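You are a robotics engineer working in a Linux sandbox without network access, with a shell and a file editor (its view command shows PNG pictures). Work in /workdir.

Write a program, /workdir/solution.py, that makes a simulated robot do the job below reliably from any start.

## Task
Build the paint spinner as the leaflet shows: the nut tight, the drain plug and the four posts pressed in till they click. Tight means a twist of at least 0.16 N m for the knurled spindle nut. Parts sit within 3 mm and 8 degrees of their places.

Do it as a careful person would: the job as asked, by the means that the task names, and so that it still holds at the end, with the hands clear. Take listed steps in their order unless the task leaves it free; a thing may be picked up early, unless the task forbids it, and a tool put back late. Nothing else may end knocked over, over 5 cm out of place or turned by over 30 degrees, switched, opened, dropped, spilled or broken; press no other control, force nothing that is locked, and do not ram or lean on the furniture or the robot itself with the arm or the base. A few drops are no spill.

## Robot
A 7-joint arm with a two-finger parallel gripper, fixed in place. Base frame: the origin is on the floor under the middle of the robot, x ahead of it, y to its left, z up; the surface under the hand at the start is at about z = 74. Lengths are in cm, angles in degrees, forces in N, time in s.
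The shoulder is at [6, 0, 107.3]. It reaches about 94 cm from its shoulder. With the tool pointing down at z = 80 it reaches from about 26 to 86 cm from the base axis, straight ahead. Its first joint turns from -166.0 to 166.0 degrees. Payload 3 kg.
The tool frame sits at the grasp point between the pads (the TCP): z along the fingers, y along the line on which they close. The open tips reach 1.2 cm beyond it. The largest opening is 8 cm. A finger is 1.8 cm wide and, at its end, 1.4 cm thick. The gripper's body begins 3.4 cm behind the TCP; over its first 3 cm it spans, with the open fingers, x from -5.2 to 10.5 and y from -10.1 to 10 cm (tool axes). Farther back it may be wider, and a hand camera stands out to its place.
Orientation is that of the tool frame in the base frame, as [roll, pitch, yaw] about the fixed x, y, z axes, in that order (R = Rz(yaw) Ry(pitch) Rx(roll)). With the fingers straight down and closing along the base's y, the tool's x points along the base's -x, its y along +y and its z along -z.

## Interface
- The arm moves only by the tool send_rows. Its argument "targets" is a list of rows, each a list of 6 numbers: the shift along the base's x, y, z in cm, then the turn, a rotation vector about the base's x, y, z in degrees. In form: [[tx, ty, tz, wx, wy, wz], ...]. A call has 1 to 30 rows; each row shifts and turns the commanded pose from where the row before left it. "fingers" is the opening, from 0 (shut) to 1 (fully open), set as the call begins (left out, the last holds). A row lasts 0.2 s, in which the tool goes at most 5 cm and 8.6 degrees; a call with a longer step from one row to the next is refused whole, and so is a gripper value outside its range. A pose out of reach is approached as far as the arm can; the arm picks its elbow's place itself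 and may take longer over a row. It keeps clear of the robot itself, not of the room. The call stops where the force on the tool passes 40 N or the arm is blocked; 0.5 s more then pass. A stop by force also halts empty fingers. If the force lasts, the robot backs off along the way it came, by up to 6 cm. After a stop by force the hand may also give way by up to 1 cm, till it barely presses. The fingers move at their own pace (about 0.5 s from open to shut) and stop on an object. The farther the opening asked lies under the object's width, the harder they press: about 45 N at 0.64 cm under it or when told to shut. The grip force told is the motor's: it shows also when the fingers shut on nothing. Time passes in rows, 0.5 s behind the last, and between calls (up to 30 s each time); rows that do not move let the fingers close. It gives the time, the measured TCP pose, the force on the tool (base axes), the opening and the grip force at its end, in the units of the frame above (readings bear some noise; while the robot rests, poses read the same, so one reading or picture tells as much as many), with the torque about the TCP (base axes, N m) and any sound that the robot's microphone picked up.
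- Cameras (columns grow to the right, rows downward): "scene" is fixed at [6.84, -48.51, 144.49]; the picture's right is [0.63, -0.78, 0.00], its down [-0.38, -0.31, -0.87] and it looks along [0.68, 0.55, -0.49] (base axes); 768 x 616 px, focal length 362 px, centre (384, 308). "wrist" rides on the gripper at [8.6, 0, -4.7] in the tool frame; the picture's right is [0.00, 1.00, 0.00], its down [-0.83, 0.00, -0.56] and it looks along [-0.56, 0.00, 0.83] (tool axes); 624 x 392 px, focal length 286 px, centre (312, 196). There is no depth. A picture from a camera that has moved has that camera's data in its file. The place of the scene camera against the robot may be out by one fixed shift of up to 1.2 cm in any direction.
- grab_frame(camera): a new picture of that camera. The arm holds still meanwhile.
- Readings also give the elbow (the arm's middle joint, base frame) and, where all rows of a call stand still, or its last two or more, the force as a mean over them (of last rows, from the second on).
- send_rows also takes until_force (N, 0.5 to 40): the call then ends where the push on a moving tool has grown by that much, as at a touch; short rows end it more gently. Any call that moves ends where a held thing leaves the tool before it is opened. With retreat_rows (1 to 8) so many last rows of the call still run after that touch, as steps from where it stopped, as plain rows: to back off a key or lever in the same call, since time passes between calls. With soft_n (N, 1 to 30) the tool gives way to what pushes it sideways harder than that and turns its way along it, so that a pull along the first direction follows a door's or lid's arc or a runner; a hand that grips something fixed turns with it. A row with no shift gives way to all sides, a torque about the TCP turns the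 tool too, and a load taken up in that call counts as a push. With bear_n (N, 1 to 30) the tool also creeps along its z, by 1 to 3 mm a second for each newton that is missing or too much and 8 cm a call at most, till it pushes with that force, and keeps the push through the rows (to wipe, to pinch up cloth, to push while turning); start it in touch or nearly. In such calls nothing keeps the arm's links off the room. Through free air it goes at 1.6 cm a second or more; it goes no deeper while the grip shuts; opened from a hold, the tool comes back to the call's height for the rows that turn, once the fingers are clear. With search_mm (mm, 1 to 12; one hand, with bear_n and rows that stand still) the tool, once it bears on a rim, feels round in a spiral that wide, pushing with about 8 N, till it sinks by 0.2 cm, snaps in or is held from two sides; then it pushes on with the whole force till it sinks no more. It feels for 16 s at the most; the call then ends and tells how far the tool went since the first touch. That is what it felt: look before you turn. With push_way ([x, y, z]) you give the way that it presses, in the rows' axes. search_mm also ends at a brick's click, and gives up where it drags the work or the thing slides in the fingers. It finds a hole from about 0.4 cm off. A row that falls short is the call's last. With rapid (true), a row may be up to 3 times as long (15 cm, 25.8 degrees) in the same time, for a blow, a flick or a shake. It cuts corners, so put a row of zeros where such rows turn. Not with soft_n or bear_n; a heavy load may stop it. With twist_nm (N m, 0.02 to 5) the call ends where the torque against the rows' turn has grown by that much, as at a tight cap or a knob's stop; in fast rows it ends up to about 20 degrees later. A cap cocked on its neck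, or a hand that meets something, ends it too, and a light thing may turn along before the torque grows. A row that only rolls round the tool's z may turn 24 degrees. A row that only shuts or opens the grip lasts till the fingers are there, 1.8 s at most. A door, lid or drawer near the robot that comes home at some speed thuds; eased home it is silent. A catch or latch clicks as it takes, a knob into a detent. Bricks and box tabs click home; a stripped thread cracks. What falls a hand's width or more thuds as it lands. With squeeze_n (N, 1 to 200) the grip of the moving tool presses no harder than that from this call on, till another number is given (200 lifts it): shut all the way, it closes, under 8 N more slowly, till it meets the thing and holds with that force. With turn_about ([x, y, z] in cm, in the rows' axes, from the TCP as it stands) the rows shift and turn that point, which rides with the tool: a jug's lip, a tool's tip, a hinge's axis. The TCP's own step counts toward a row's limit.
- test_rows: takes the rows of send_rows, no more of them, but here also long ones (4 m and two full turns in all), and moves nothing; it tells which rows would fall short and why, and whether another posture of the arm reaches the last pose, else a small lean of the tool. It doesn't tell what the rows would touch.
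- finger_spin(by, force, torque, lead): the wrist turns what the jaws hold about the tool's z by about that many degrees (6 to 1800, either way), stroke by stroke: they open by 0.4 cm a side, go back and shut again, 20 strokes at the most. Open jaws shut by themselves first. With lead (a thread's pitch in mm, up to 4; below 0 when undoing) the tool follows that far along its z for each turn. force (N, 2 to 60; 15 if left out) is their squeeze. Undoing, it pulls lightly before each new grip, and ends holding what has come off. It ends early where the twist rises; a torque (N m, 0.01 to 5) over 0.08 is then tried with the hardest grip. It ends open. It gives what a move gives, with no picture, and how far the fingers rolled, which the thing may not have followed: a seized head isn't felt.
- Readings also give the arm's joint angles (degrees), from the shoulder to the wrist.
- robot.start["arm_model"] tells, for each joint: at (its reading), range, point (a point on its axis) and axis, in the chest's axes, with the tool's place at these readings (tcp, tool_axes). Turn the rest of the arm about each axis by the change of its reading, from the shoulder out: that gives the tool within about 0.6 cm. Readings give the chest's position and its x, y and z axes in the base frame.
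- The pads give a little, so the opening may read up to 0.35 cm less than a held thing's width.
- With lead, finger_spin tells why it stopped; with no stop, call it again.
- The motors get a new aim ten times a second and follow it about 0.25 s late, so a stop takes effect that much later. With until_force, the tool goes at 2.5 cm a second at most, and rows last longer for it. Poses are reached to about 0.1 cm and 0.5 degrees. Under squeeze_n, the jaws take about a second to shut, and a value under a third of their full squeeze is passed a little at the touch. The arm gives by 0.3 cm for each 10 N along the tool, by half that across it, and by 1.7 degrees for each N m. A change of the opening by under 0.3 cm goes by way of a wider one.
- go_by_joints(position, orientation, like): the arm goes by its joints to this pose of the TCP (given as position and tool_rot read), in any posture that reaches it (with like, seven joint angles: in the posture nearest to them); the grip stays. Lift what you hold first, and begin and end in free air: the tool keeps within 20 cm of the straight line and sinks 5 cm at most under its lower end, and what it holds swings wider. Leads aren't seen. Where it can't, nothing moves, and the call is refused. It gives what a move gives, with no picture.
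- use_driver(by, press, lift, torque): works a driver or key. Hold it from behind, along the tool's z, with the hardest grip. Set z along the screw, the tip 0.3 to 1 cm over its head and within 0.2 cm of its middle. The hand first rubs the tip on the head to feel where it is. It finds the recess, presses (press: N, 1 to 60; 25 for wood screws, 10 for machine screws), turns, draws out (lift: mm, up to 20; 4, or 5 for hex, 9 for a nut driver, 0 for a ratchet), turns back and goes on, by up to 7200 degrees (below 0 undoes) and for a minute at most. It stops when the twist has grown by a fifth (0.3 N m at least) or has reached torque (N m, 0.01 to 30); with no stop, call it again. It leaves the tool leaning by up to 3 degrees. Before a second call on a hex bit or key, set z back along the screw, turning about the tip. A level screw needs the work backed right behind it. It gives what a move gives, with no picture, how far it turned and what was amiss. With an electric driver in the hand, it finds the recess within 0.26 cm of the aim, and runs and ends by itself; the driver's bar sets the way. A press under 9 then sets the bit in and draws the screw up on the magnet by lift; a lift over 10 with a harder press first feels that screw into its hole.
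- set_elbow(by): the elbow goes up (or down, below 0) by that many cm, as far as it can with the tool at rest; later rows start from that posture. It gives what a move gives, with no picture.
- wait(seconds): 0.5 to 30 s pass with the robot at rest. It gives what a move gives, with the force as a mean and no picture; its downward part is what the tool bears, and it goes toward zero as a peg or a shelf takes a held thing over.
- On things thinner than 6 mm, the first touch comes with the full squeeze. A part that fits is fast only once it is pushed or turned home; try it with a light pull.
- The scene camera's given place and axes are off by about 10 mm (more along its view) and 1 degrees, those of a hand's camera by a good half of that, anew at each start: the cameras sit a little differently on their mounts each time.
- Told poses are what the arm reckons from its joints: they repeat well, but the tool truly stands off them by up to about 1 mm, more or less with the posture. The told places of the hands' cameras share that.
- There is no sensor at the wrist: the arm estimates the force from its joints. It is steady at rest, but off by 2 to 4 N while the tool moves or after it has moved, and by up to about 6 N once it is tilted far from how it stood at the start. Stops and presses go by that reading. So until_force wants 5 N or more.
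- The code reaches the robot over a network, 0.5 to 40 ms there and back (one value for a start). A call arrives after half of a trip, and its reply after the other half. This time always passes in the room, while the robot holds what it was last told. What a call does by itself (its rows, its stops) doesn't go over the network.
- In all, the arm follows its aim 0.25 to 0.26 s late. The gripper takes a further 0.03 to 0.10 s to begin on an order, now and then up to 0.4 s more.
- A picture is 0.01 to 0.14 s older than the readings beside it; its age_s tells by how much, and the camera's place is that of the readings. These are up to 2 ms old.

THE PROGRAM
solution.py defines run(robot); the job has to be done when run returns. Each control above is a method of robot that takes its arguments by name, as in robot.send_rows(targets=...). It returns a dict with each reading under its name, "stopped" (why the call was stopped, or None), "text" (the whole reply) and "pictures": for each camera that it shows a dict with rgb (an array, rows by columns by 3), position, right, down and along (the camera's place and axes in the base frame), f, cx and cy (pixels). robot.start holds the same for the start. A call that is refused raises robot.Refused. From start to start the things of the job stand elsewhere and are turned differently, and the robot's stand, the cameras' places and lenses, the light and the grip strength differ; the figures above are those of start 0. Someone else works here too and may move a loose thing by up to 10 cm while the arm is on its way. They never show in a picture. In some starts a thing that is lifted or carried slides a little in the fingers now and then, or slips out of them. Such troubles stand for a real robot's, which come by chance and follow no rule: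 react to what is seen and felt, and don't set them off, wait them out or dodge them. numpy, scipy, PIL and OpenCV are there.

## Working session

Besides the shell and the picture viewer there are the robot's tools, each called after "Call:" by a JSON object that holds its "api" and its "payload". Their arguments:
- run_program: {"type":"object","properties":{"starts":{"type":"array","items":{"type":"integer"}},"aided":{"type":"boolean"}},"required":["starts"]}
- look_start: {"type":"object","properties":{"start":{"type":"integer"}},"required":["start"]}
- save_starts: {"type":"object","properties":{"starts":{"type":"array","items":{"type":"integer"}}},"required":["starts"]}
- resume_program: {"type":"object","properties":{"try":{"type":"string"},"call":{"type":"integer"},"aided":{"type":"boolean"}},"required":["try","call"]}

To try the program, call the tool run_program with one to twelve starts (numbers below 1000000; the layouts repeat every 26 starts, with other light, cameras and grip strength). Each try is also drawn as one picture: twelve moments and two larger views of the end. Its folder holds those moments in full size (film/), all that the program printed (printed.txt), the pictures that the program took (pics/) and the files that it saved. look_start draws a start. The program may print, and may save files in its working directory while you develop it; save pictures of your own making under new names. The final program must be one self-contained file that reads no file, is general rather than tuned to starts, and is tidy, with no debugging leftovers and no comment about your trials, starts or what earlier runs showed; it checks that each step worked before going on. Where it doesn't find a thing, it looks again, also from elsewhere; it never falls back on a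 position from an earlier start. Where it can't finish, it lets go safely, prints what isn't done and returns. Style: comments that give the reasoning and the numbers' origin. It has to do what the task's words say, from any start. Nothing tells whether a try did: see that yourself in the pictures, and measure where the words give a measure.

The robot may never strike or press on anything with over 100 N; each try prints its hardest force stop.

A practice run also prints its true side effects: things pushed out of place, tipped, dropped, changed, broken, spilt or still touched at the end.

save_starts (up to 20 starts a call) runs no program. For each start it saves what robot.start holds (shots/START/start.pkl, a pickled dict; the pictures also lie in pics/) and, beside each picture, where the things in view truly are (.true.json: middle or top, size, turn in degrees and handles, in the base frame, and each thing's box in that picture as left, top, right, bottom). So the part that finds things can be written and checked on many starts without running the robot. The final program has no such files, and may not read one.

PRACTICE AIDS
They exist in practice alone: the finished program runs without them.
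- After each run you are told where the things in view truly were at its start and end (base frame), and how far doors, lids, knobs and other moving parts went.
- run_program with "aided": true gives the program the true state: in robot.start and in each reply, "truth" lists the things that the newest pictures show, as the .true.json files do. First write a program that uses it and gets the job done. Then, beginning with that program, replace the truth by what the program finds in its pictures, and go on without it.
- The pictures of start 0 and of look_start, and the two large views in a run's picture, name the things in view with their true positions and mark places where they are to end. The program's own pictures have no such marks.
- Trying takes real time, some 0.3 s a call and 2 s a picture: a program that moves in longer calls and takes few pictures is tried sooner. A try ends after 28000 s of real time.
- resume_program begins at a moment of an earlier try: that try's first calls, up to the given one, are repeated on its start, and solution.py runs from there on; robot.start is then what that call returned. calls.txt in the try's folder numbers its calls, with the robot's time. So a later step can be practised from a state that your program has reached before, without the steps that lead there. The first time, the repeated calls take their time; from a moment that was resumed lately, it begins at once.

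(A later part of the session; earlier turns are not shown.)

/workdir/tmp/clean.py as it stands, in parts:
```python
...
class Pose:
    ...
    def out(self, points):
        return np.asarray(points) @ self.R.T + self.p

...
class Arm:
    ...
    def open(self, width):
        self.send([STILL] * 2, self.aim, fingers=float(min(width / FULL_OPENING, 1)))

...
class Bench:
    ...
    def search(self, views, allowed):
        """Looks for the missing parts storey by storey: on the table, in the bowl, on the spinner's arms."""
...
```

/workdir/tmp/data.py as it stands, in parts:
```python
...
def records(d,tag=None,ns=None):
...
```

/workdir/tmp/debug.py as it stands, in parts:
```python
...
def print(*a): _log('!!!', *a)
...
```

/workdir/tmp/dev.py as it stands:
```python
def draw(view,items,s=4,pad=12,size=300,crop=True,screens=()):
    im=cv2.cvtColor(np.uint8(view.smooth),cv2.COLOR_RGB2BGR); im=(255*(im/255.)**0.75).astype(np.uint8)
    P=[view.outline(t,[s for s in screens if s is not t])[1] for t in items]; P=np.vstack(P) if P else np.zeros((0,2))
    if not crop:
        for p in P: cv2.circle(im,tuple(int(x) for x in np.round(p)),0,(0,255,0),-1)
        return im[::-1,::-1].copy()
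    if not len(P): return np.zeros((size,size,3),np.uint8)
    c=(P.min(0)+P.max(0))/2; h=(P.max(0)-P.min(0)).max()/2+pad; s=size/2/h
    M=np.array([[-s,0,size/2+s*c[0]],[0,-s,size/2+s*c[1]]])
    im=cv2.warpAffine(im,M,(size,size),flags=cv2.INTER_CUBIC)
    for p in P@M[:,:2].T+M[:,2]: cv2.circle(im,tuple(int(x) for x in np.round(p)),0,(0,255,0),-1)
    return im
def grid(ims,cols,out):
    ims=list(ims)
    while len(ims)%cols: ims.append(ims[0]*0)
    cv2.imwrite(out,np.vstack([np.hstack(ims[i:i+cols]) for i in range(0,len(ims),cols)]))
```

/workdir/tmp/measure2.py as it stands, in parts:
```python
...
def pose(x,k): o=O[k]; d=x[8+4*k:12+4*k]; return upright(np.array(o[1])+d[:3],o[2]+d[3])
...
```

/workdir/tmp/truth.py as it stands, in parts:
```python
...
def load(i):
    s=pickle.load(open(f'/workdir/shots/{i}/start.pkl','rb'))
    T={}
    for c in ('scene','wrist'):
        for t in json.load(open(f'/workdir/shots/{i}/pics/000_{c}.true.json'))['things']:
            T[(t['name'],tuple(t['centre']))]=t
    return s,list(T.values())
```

View /workdir/runs/040_start109/film.png

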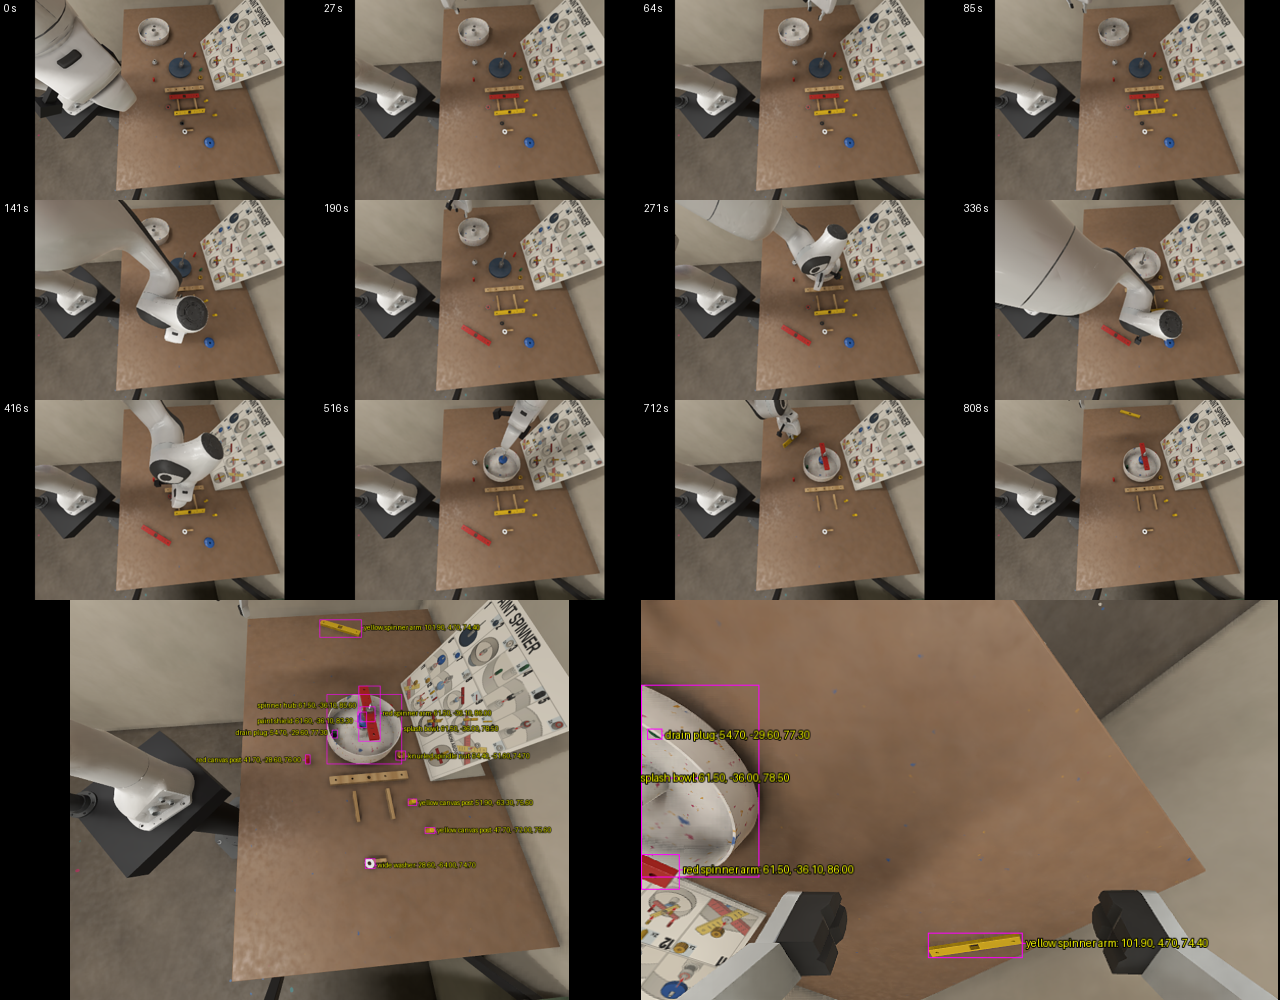

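```bash
cd /workdir && cat > tmp/moves.py <<'E'
import glob,re,numpy as np
n=0
for f in sorted(glob.glob('runs/0[1-9]*/out.txt')):
    L=open(f).read().splitlines()
    if not any('survey' in l for l in L[:10]): continue
    n+=1
    for i,l in enumerate(L):
        m=re.search(r'LOSE (pick|confirm|look) ([a-z ]+) \[(.*?)\]',l)
        if m:
            a=np.array(m[3].split(),float)
            for l2 in L[i+1:i+400]:
                m2=re.search(r'inspected '+m[2]+r' \[(.*?)\]',l2)
                if m2:
                    b=np.array(m2[1].split(),float); d=np.linalg.norm((a-b)[:2])
                    r=lambda p:np.hypot(p[0]-6,p[1])
                    if 1.5<d<12: print(f[5:-8],l[:4],m[1],m[2],'d %.1f range %.0f -> %.0f'%(d,r(a),r(b)))
                    break
print(n)
E
python tmp/moves.py; ls shots | wc -l; python - <<'E'
import glob,json,numpy as np
f=sorted(glob.glob('/workdir/shots/0/pics/*.true.json'))[0]; print(open(f).read()[:400])
E
```

```text
26
{"time_s": 0.0, "things": [{"name": "splash bowl", "centre": [69.7, 63.0, 76.5], "size": [24.0, 24.0, 5.0], "yaw": -144.0, "tilt": 0, "foot_top_z": [74.0, 79.0], "box": [225, 287, 294, 330]}, {"name": "spacer sleeve", "centre": [58.0, 23.6, 74.7], "size": [2.2, 2.2, 1.5], "yaw": 122.0, "tilt": 0, "foot_top_z": [74.0, 75.5], "box": [303, 363, 311, 372]}, {"name": "ball bearing", "centre": [55.4, 18Traceback (most recent call last):
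  File "/workdir/tmp/moves.py", line 10, in <module>
    a=np.array(m[3].split(),float)
ValueError: could not convert string to float: '43.1,'
```

```bash
cd /workdir && sed -i "s/m\[3\].split()/m[3].replace(',',' ').split()/; s/m2\[1\].split()/m2[1].replace(',',' ').split()/" tmp/moves.py; python tmp/moves.py; cat src/c_parts.py | head -60
```

```text
019_start2  335 pick yellow arm true d 1.5 range 64 -> 65
020_start7  195 pick bearing true d 5.9 range 45 -> 49
022_start1  310 pick washer true d 8.4 range 66 -> 59
022_start11  224 look hub true d 1.8 range 72 -> 71
022_start11  224 confirm hub true d 1.8 range 72 -> 71
022_start6  227 pick bearing true d 9.7 range 48 -> 53
023_start33  165 pick sleeve true d 6.2 range 43 -> 38
023_start33  366 pick washer true d 1.8 range 65 -> 66
032_start30  229 pick bearing true d 8.8 range 77 -> 81
032_start48   79 confirm bowl true d 4.1 range 78 -> 74
040_start103  339 pick hub d 6.6 range 47 -> 46
040_start104  176 pick bowl d 5.5 range 90 -> 95
040_start109  229 pick bearing d 7.1 range 55 -> 55
040_start98  230 pick sleeve d 8.4 range 86 -> 94
57
# The parts' sizes were measured in close pictures.
TABLE = 74.0
ARM_HOLE = 8.0      # from an arm's middle to each post's hole
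ARM_END = 9.5
ARM_MARKS = (-6, -4.5, -3, 3, 4.5, 6)  # the scale on an arm's upper face; posts click from that side only
DRAIN_HOLE = 9.4    # from the bowl's middle to its drain
BOWL_WALL = 11.85   # from the bowl's middle to that of its wall
BOWL_FLOOR = 0.45
HUB_FLANGE = 1.6
BORE = 0.52
PEGS = {"plug": 0.5, "red post": 0.7, "yellow post": 0.7}
REVERSIBLE = ("sleeve", "bearing", "washer", "nut")  # alike on both faces


def pin(colour, r, height, peg_r, peg):
    return Shape(colour).drum(r, peg, height, 1, bevel=0.04).drum(peg_r, 0, peg, 0.2, 0, 1.5)


def spinner_arm(colour):
    shape = Shape(colour).block((ARM_END, 1.4), 0, 0.8).bore((0.95, 0.95), 0, 0.8, low=1)
    for x in (-ARM_HOLE, ARM_HOLE):
        shape.bore(0.35, 0, 0.8, (x, 0))
    return shape


SHAPES = {
    "foot": Shape(SLATE, GREY).drum(7.95, 0.2, 1.88, 0.3, 1, 0).drum(1.5, 0, 6.0, 0, 0)
                              .drum(0.5, 6.0, 13.4, 0, 0).drum(0.4, 13.4, 14.9, 0, 0.5, bevel=0.05),
    # The two edges of the bowl's rim are easily mistaken for each other, so its tube counts most.
    "bowl": Shape(GREY).drum(12, 0.4, 5.03, top=0.4).bore(11.67, 0, 5.03, top=0.4, low=0)
                       .drum(11.8, 0, BOWL_FLOOR, 0, 0, 0).drum(2.0, BOWL_FLOOR, 4.03, 0, 0.3)
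                       .bore(1.56, 0, 4.03, top=3, low=0),
    "drain": Shape(BLACK).drum(1.0, 0, BOWL_FLOOR, 0, 1, 0).circle(0.6, BOWL_FLOOR, 0.3),
    "plug": pin(GREEN, 0.8, 2.7, 0.53, PEGS["plug"]),
    "sleeve": Shape(BLACK).drum(1.09, 0, 1.5).bore(BORE, 0, 1.5),
    "bearing": Shape(RED, GREY).drum(1.5, 0, 1, 0.3, 0.5).bore(BORE, 0, 1)
                               .circle(1.23, 1).circle(0.8, 1).circle(1.23, 0).circle(0.8, 0),
    "shield": Shape(BLUE).drum(2.7, 0, 0.8).drum(1.8, 0.8, 1.3, 0, 0.5, 0).bore(BORE, 0, 1.3),
    "hub": Shape(GREY, BLACK).drum(1.9, 0, HUB_FLANGE, 0.3).block((0.9, 0.9), HUB_FLANGE, 3.13)
                             .bore(BORE, 0, 3.13),
    "red arm": spinner_arm(RED),
    "yellow arm": spinner_arm(YELLOW),
    "washer": Shape(GREY).drum(1.4, 0, 0.2, 0, 1, 0).bore(0.54, 0, 0.2, low=0),
    "nut": Shape(YELLOW).drum(1.41, 0, 1.4, bevel=0.04).bore(0.4, 0, 1.4),
    "red post": pin(RED, 0.735, 4.1, 0.3, PEGS["red post"]),
    "yellow post": pin(YELLOW, 0.745, 3.3, 0.3, PEGS["yellow post"]),
    "rack": Shape(WOOD).block((12.9, 1.4), 0, 1.45, low=0.3),
    "rest": Shape(WOOD).block((5, 0.5), 0, 1.4, low=0.3),
    "block": Shape(WOOD).block((2.0, 0.5), 0, 1.2, low=0.3),
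    "leaflet": Shape(GREY, KNOWN - 1).block((14.85, 21), 0, 0.3, low=0, wall=0),
}
# The rack is part of one wooden stand; these are its other pieces, in the rack's frame.
STAND = [("rest", upright((-5.5, -9.3, 0), 90)), ("rest", upright((5.5, -9.3, 0), 90)),
         ("block", upright((-1.05, -26.0, 0)))]


class Thing:
    """Something of a known kind at a known pose."""

    def __init__(self, kind, pose=Pose()):
```

```bash
cd /workdir && python - <<'E'
import glob,json,numpy as np,collections
rng=np.random.default_rng(0); R=collections.defaultdict(list); R0=collections.defaultdict(list)
for s in range(26):
    T={}
    for f in glob.glob(f'shots/{s}/pics/*.true.json'):
        for t in json.load(open(f))['things']:
            if 'centre' in t: T[(t['name'],tuple(np.round(t['centre'])))]=t
    for (n,_),t in T.items():
        p=np.array(t['centre'][:2])-[6,0]; a=rng.uniform(0,6.283,500); d=rng.uniform(5,10,500)
        R[n]+=list(np.linalg.norm(p+np.c_[np.cos(a),np.sin(a)]*d[:,None],axis=1)); R0[n].append(np.linalg.norm(p))
for n,r in R.items():
    r=np.array(r); print('%-22s max0 %.0f'%(n,max(R0[n])),[round(float((r>x).mean()),3) for x in (89,91,93,95,100)], 'near',round(float((r<28).mean()),3))
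E
for f in 020_start7 022_start1 022_start6 023_start33 032_start30 040_start103 040_start104 040_start109 040_start98; do n=$(grep -n 'missed' runs/$f/out.txt | head -1 | cut -d: -f1); echo $f picks before: $(head -$n runs/$f/out.txt | grep -c ' pick .* cost') $(sed -n ${n}p runs/$f/out.txt); done
```

```text
splash bowl            max0 90 [0.074, 0.04, 0.022, 0.011, 0.0] near 0.0
spacer sleeve          max0 86 [0.041, 0.025, 0.01, 0.002, 0.0] near 0.014
ball bearing           max0 85 [0.013, 0.006, 0.001, 0.0, 0.0] near 0.012
paint shield           max0 87 [0.075, 0.048, 0.024, 0.009, 0.0] near 0.0
spinner hub            max0 87 [0.038, 0.023, 0.009, 0.002, 0.0] near 0.0
wide washer            max0 84 [0.01, 0.004, 0.0, 0.0, 0.0] near 0.0
red spinner arm        max0 79 [0.0, 0.0, 0.0, 0.0, 0.0] near 0.0
yellow spinner arm     max0 80 [0.001, 0.0, 0.0, 0.0, 0.0] near 0.0
drain plug             max0 83 [0.02, 0.006, 0.0, 0.0, 0.0] near 0.0
red canvas post        max0 89 [0.033, 0.019, 0.011, 0.005, 0.0] near 0.001
yellow canvas post     max0 89 [0.061, 0.041, 0.023, 0.01, 0.0] near 0.0
knurled spindle nut    max0 87 [0.029, 0.02, 0.009, 0.002, 0.0] near 0.0
cast spinner foot      max0 76 [0.0, 0.0, 0.0, 0.0, 0.0] near 0.0
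020_start7 picks before: 4 195 !!! Setback: the fingers missed the bearing.
022_start1 picks before: 9 310 !!! Setback: the fingers missed the washer.
022_start6 picks before: 5 227 !!! Setback: the fingers missed the bearing.
023_start33 picks before: 3 165 !!! Setback: the fingers missed the sleeve.
032_start30 picks before: 5 229 !!! Setback: the fingers missed the bearing.
040_start103 picks before: 9 339 !!! Setback: the fingers missed the hub.
040_start104 picks before: 2 176 !!! Setback: the fingers missed the bowl.
040_start109 picks before: 5 229 !!! Setback: the fingers missed the bearing.
040_start98 picks before: 4 230 !!! Setback: the fingers missed the sleeve.
```

```bash
cd /workdir && grep -nE 'sits hub|move_foot|foot \[|does not go|bring_out|measure_sp' runs/039_start54/out.txt | cut -c1-190 | tail -28; grep -h 'hub' runs/039_start54/*.txt | tail -3 | cut -c1-200; cat tmp/data.py; grep -ohE ' w 0\.[01][0-9]? ' runs/04*/io.txt runs/03*/io.txt | sort | uniq -c
```

```text
20: 155   sits bowl true [69.1, 18.0, 78.5] err [-0.09  0.03  0.04] tilt 0/0 | foot [68.94 18.05]
38: 255   sits plug true [59.7, 18.0, 77.3] err [-0.14  0.    0.  ] tilt 0/0 | foot [68.94 18.05]
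52: 318   sits sleeve true [69.0, 18.0, 80.9] err [-0.06  0.05  0.05] tilt 0/0 | foot [68.94 18.05]
58: 345   sits bearing true [69.0, 18.0, 82.2] err [-0.06  0.05  0.  ] tilt 0/0 | foot [68.94 18.05]
64: 373   sits shield true [69.0, 18.0, 83.3] err [-0.06  0.05  0.05] tilt 0/0 | foot [68.94 18.05]
70: 400   sits hub true [69.0, 18.0, 85.6] err [-0.06  0.05 -0.03] tilt 0/0 yaw 0 | foot [68.94 18.05]
80: 433   bring_out red arm
136: 616 !!! Setback: the red arm does not go down.
171: 723 !!! Setback: the red arm does not go down.
206: 828 !!! Setback: the red arm does not go down.
241: 942 !!! Setback: the red arm does not go down.
 392   grip: held hub true [68.9, 18.0, 91.1] err [0.08 0.04 0.03] tilt 0/0 yaw -1
 400     sits support 0.81 hub true [69.0, 18.0, 85.6] err [-0.08  0.06 -0.03] tilt 0/0 yaw 0
 400   sits hub true [69.0, 18.0, 85.6] err [-0.06  0.05 -0.03] tilt 0/0 yaw 0 | foot [68.94 18.05]
import glob,json,pickle,time,sys,os
for _f in sorted(glob.glob('/workdir/src/*.py')): exec(compile(open(_f).read(),_f,'exec'))
exec(open('/workdir/tmp/dev.py').read())
np.set_printoptions(precision=2,suppress=True,linewidth=200)
KIND={'splash bowl':'bowl','spacer sleeve':'sleeve','ball bearing':'bearing','paint shield':'shield','spinner hub':'hub','wide washer':'washer','red spinner arm':'red arm','yellow spinner arm':'yellow arm','drain plug':'plug','red canvas post':'red post','yellow canvas post':'yellow post','knurled spindle nut':'nut','cast spinner foot':'foot','leaflet':'leaflet'}
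def picture(f):
    j=json.load(open(f[:-4]+'.json')); j['rgb']=cv2.imread(f)[...,::-1].copy(); return j
def load_run(d):
    L=json.load(open(d+'/log.json')); fs=sorted(glob.glob(d+'/pics/*_wrist.png'))[1:]
    assert len(fs)==len(L),(len(fs),len(L))
    lens=Lens(); views=[]; T={}
    for l,f in zip(L,fs):
        v=View(picture(f),lens,l['opening']); v.tag=l['tag']; v.truth=l['truth']; views.append(v)
        for t in l['truth']:
            T.setdefault((t['name'],tuple(np.round(t['centre'][:2])) if 'post' in t['name'] else 0),t)
    T=[dict(t,kind=KIND[t['name']]) for t in T.values()]
    return views,lens,T
RUNS=sorted(glob.glob('/workdir/runs/016_start*'),key=lambda d:int(d.split('start')[1]))
PAL={0:(255,0,255),BARE:(60,80,110),WOOD:(150,200,255),GREY:(200,200,200),BLACK:(0,0,0),SLATE:(130,90,50),BLUE:(255,80,0),GREEN:(0,200,0),RED:(0,0,255),YELLOW:(0,255,255),KNOWN:(90,130,90)}
def labels(c):
    im=np.zeros((*c.shape,3),np.uint8)
    for k,v in PAL.items(): im[c==k]=v
    return im
def crop(v,p,half,size=200,lab=False,things=()):
    im=labels(v.colours) if lab else cv2.cvtColor(np.uint8(255*(v.smooth/255)**.75),cv2.COLOR_RGB2BGR)
    p=np.array(p,float); c=v.pixels(p); s=size/2/(half*v.f/v.camera.into(p)[2]); M=np.array([[-s,0,size/2+s*c[0]],[0,-s,size/2+s*c[1]]])
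    im=cv2.warpAffine(im,M,(size,size),flags=cv2.INTER_NEAREST if lab else cv2.INTER_CUBIC)
    for t in things:
        for q in v.outline(t,without(things,t))[1]@M[:,:2].T+M[:,2]: cv2.circle(im,tuple(int(x) for x in np.round(q)),0,(0,255,0),-1)
    return im
def load_det(n):
    d=[r for r in RUNS if r.endswith('start%d'%n)][0]; views,lens,T=load_run(d)
    val,lens.table_tint,th=pickle.load(open('tmp/det_%d.pkl'%n,'rb')); lens.set(val)
    for v in views: v.mask_fingers()
    return views,lens,T,[Thing(k,Pose(p,R)) for k,p,R in th]
class Rec: pass
def records(d,tag=None,ns=None):
    d=glob.glob('/workdir/runs/'+d)[0] if not d.startswith('/') else d
    fs=sorted(glob.glob(d+'/pics/*_wrist.png'),key=lambda f:int(os.path.basename(f).split('_')[0])); R=pickle.load(open(d+'/rec.pkl','rb'))
    for r,f in zip(R,fs[-len(R):]):
        if tag and tag not in r['tags'] or ns and r['n'] not in ns: continue
        o=Rec(); o.__dict__.update(r); o.dir=d; lens=Lens(); lens.set(r['lens']); lens.table_tint=r['tint']; o.lens=lens
        o.view=View(picture(f),lens,r['opening']); o.tool=Pose(*r['tool'])
        for k in ('fixtures','built','loose','missing'): setattr(o,k,[Thing(a,Pose(p,R)) for a,p,R in r[k]])
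        o.things=o.fixtures+o.built+o.loose
        if r['held']: o.grip=Pose(*r['grip']); o.held=Thing(r['held'],o.tool@o.grip.inverse())
        yield o
def job(r):
    j=Builder.__new__(Builder); j.fixtures,j.built,j.loose,j.missing=r.fixtures,r.built,r.loose,r.missing; j.held=None; j.shunned=[]; j.foot=r.built[0]; j.back=r.back
    j.arm=Rec(); j.arm.lens=r.lens; j.arm.aim=r.tool; j.table=pickle.load(open(r.dir+'/table.pkl','rb')); return j
    219  w 0.0 
      3  w 0.08 
      2  w 0.1 
```

```bash
cd /workdir && sed -n 165,268p src/d_fit.py; sed -n 60,90p src/c_parts.py
```

```text
Match = collections.namedtuple("Match", "points found normals weights clear")


def misses(view, thing, match):
    return np.sum((view.pixels(thing.pose.out(match.points)) - match.found) * match.normals, 1)


def solve(residuals, weights, start, spread, scale):
    """Robust Gauss-Newton. The values are drawn to 0 with the given standard deviations."""
    values, free = np.array(start, float), np.flatnonzero(spread)
    prior, r = np.diag(1 / spread[free] ** 2), residuals(values)
    J = np.array([(residuals(values + 1e-3 * np.eye(len(values))[k]) - r) / 1e-3 for k in free])
    for _ in range(4):
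        w = weights / (1 + (r / scale) ** 2) ** 2
        values[free] -= np.linalg.solve((J * w) @ J.T + prior, (J * w) @ r + prior @ values[free])
        r = residuals(values)
    return values


def fit(things, views, spread, reaches, screens=(), lens_spread=0, pivot=None, pair=View.match):
    """Moves the things, and the lens if it has any spread, till their edges lie on the pictures'.

    spread says how far a thing may be off along and about the axes; 0 holds it fast. Given a pivot
    (a frame), the things move as one, about that. Edges are paired anew for each of the reaches.
    """
    lens, pivots = views[0].lens, [pivot or Pose(thing.centre) for thing in things]
    before = [frame.inverse() @ thing.pose for frame, thing in zip(pivots, things)]
    spreads = np.r_[np.full(6, lens_spread), np.tile(spread, 1 if pivot else len(things))]
    values = np.r_[lens.values, np.zeros(len(spreads) - 6)]

    def residuals(values):
        lens.set(values[:6])
        moves = itertools.cycle(values[6:].reshape(-1, 2, 3))
        for thing, frame, pose, (shift, twist) in zip(things, pivots, before, moves):
            thing.pose = frame @ Pose(shift, turn(twist)) @ pose
        return np.concatenate([misses(*sight) for sight in sights])

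    for reach in reaches:
        sights = [(view, thing, pair(view, thing, reach, without(screens, thing)))
                  for view in views for thing in things]
        sights = [sight for sight in sights if sight[2].clear.any()]
        if sights:
            weights = np.concatenate([match.weights * match.clear for _, _, match in sights])
            values = solve(residuals, weights, values, spreads, 0.3 + reach / 3)


def slide(thing, views, shifts, screens):
    """Shifts the thing by that one of the shifts which lays most of its edges on the pictures'."""
    merit = np.zeros(len(shifts))
    for view in views:
        outline = view.outline(thing, without(screens, thing))
        points, _, normals, weights = (a[::len(a) // 80 + 1] for a in outline)
        seen, at = view.shows(thing.pose.out(points) + shifts[:, None])
        products = normals[:, [0, 0, 1]] * normals[:, [0, 1, 1]] * [1, 2, 1]
        slopes = view.slopes[at]
        # An edge that runs across the expected one counts for nothing.
        across = 2 * np.einsum("spk,pk->sp", slopes, products) - slopes[..., 0] - slopes[..., 2]
        merit += (seen * np.minimum(np.sqrt(np.maximum(across, 0)), 2 * CLEAR_EDGE)) @ weights
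    if merit.any():
        thing.pose = thing.pose.shifted(shifts[merit.argmax()])


def square(reach, step):
    """Level shifts up to the reach."""
    span = np.arange(-int(reach / step), int(reach / step) + 1) * step
    return lattice(span, span, [0]).reshape(-1, 3)


def edge_support(thing, views, screens):
    """The share of the thing's visible edges that the pictures have within about a pixel."""
    found = total = 0.0
    for view in views:
        match = view.match(thing, 2, without(screens, thing))
        found += np.sum(match.weights * match.clear * np.exp(-(misses(view, thing, match) / 1.3) ** 4))
        total += match.weights.sum()
    return found / (total + 3)


def colour_support(thing, views, screens):
    """How far the thing's visible body has its colours, and how much of it is visible."""
    points, right = thing.pose.out(thing.shape.body), []
    for view in views:
        seen = points[view.sees(points, without(screens, thing))]
        right.extend(view.colours[view.shows(seen)[1]] & thing.shape.colours > 0)
    enough = 0.35 if thing.shape.colours & GREY else 0.7  # steel walls mirror the table
    return min(1, sum(right) / (len(right) + 1) / enough), len(right) / len(points)


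def support(thing, views, screens):
    return edge_support(thing, views, screens) * colour_support(thing, views, screens)[0]


def scale_votes(arm, views, screens):
    """How many of the arm's scale marks show as dark lines, less those that ought to and don't."""
    votes = 0
    for view, x in itertools.product(views, ARM_MARKS):
        patch = arm.pose.out(lattice(x + np.linspace(-0.4, 0.4, 17), np.linspace(-0.6, 0.6, 13), [arm.shape.height]))
        if unit(view.camera.p - arm.centre) @ arm.pose.axis > 0.3 and view.sees(patch[8, ::6, 0], screens).all():
            profile = view.smooth[view.shows(patch)[1]].mean((1, 2, 3))
            votes += 1 if profile.min() < (1 - 2 * FAINT_EDGE) * np.median(profile) else -1
    return votes


    def __init__(self, kind, pose=Pose()):
        self.kind, self.shape, self.pose = kind, SHAPES[kind], pose

    @property
    def centre(self):
        return self.pose.out(Z * self.shape.height / 2)

    @property
    def lowest(self):
        return self.pose.out(np.vstack(self.shape.corners))[:, 2].min()

    @property
    def is_level(self):
        return abs(wrap(self.pose.tilt, 180)) < 10

    @property
    def is_on_edge(self):
        return self.centre[2] - self.lowest > max(2.3, self.shape.height)

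    def put(self, centre, R):
        self.pose = Pose(centre - R[:, 2] * self.shape.height / 2, R)
        return self


def is_flat_washer(part):
    return part.kind == "washer" and part.is_level
```

```bash
cd /workdir && sed -n '80,110p' runs/039_start54/out.txt | cut -c1-150; cat > tmp/q.py <<'E'
exec(open('tmp/data.py').read())
for r in records('039_start54'):
    if r.n>395 and ('measure_spinner' in r.tags or 'sits' in r.tags):
        h=[t for t in r.built if t.kind=='hub']; T={t['name']:t for t in r.truth}
        print(r.n,r.tags[-3:],h and (h[0].pose.p,round(h[0].pose.yaw)),[(T[k]['centre'],T[k]['yaw']) for k in ('spinner hub','splash bowl') if k in T])
E
OMP_NUM_THREADS=1 python tmp/q.py | awk 'NR%3==0' | cut -c1-220
```

```text
 433   bring_out red arm
 442       ~ send_rows [72.0, 20.17, 88.76] F [0.3, -1.3, -1.4] w 0.72   stopped in row 19: the force on the tool passed its limit at 40 N (the readin
 458       ~ send_rows [75.73, 23.05, 88.69] F [-0.4, -1.0, -1.8] w 0.0   stopped in row 22: the held thing left the tool; the commanded pose is now t
 482     foot now foot true [74.1, 21.9, 81.4] err [1.25 0.85 0.05] tilt 0/0
 482     shift red arm
 482       pick red arm cost 3.2 lean 9/5 play 1.8 at [69.08  3.6  76.58]
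 486         confirm support 0.93 red arm true [72.3, 5.0, 75.4] err [-0.03  0.07  0.05] tilt 10/11 yaw -0
 488         ~ send_rows [69.09, 3.55, 77.9] F [-1.3, -0.6, 0.2] w 4.59   stopped in row 13: the force on the tool changed by as much as was asked; th
 489         ~ send_rows [69.06, 3.54, 77.34] F [0.1, 0.0, -0.6] w 4.59   stopped in row 2: the force on the tool changed by as much as was asked; the
 489 !!! Setback: the hand did not get through (stopped in row 2: the force on the tool changed by as much as was asked; the commanded pose now lies o
 496 mount red arm 2
 503   inspected red arm true [72.3, 5.0, 75.4] err [-0.05  0.04  0.02] tilt 10/11 yaw -0
 503   pick red arm cost 3.4 lean 9/5 play 1.8 at [69.07  3.6  76.54]
 506     confirm support 0.94 red arm true [72.3, 5.0, 75.4] err [-0.06  0.07  0.02] tilt 10/11 yaw -0
 508     ~ send_rows [69.16, 3.68, 78.75] F [0.4, 0.5, -0.3] w 4.59   stopped in row 12: the force on the tool changed by as much as was asked; the co
 509     ~ send_rows [69.03, 3.59, 78.0] F [1.6, -0.3, 0.9] w 4.59   stopped in row 4: the force on the tool changed by as much as was asked; the comm
 509 !!! Setback: the hand did not get through (stopped in row 4: the force on the tool changed by as much as was asked; the commanded pose now lies o
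 516 mount red arm 3
 524   inspected red arm true [72.3, 5.0, 75.4] err [-0.04  0.06 -0.02] tilt 10/11 yaw -0
 524   pick red arm cost 3.5 lean 9/5 play 1.8 at [69.08  3.61 76.51]
 527     confirm support 0.96 red arm true [72.3, 5.0, 75.4] err [-0.04  0.06 -0.02] tilt 10/11 yaw -0
 529     ~ send_rows [69.16, 3.62, 78.65] F [-0.8, -0.5, -0.6] w 4.59   stopped in row 12: the force on the tool changed by as much as was asked; the 
 530     ~ send_rows [69.07, 3.58, 78.21] F [-3.3, -1.6, 0.1] w 4.59   stopped in row 3: the force on the tool changed by as much as was asked; the co
 530 !!! Setback: the hand did not get through (stopped in row 3: the force on the tool changed by as much as was asked; the commanded pose now lies o
 537 mount red arm 4
 544   inspected red arm true [72.3, 5.0, 75.4] err [-0.03  0.06  0.01] tilt 10/11 yaw -0
 544   pick red arm cost 3.5 lean 10/7 play 1.8 at [69.05  3.6  76.54]
 547     confirm support 0.94 red arm true [72.3, 5.0, 75.4] err [-0.07  0.07  0.01] tilt 10/11 yaw -0
 561   grip: held red arm true [75.4, 22.7, 89.9] err [-0.02  0.07 -0.02] tilt 0/0 yaw 0
 562   ~ send_rows [75.4, 19.17, 90.1] F [-2.4, -0.9, 0.0] w 2.73   stopped in row 7: the force on the tool changed by as much as was asked; the comma
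 564   ~ send_rows [75.26, 19.21, 90.09] F [0.5, -0.8, -0.5] w 2.73   stopped in row 5: the force on the tool changed by as much as was asked; the comTraceback (most recent call last):
  File "/workdir/tmp/q.py", line 4, in <module>
    h=[t for t in r.built if t.kind=='hub']; T={t['name']:t for t in r.truth}
                                                ~^^^^^^^^
TypeError: string indices must be integers, not 'str'
```

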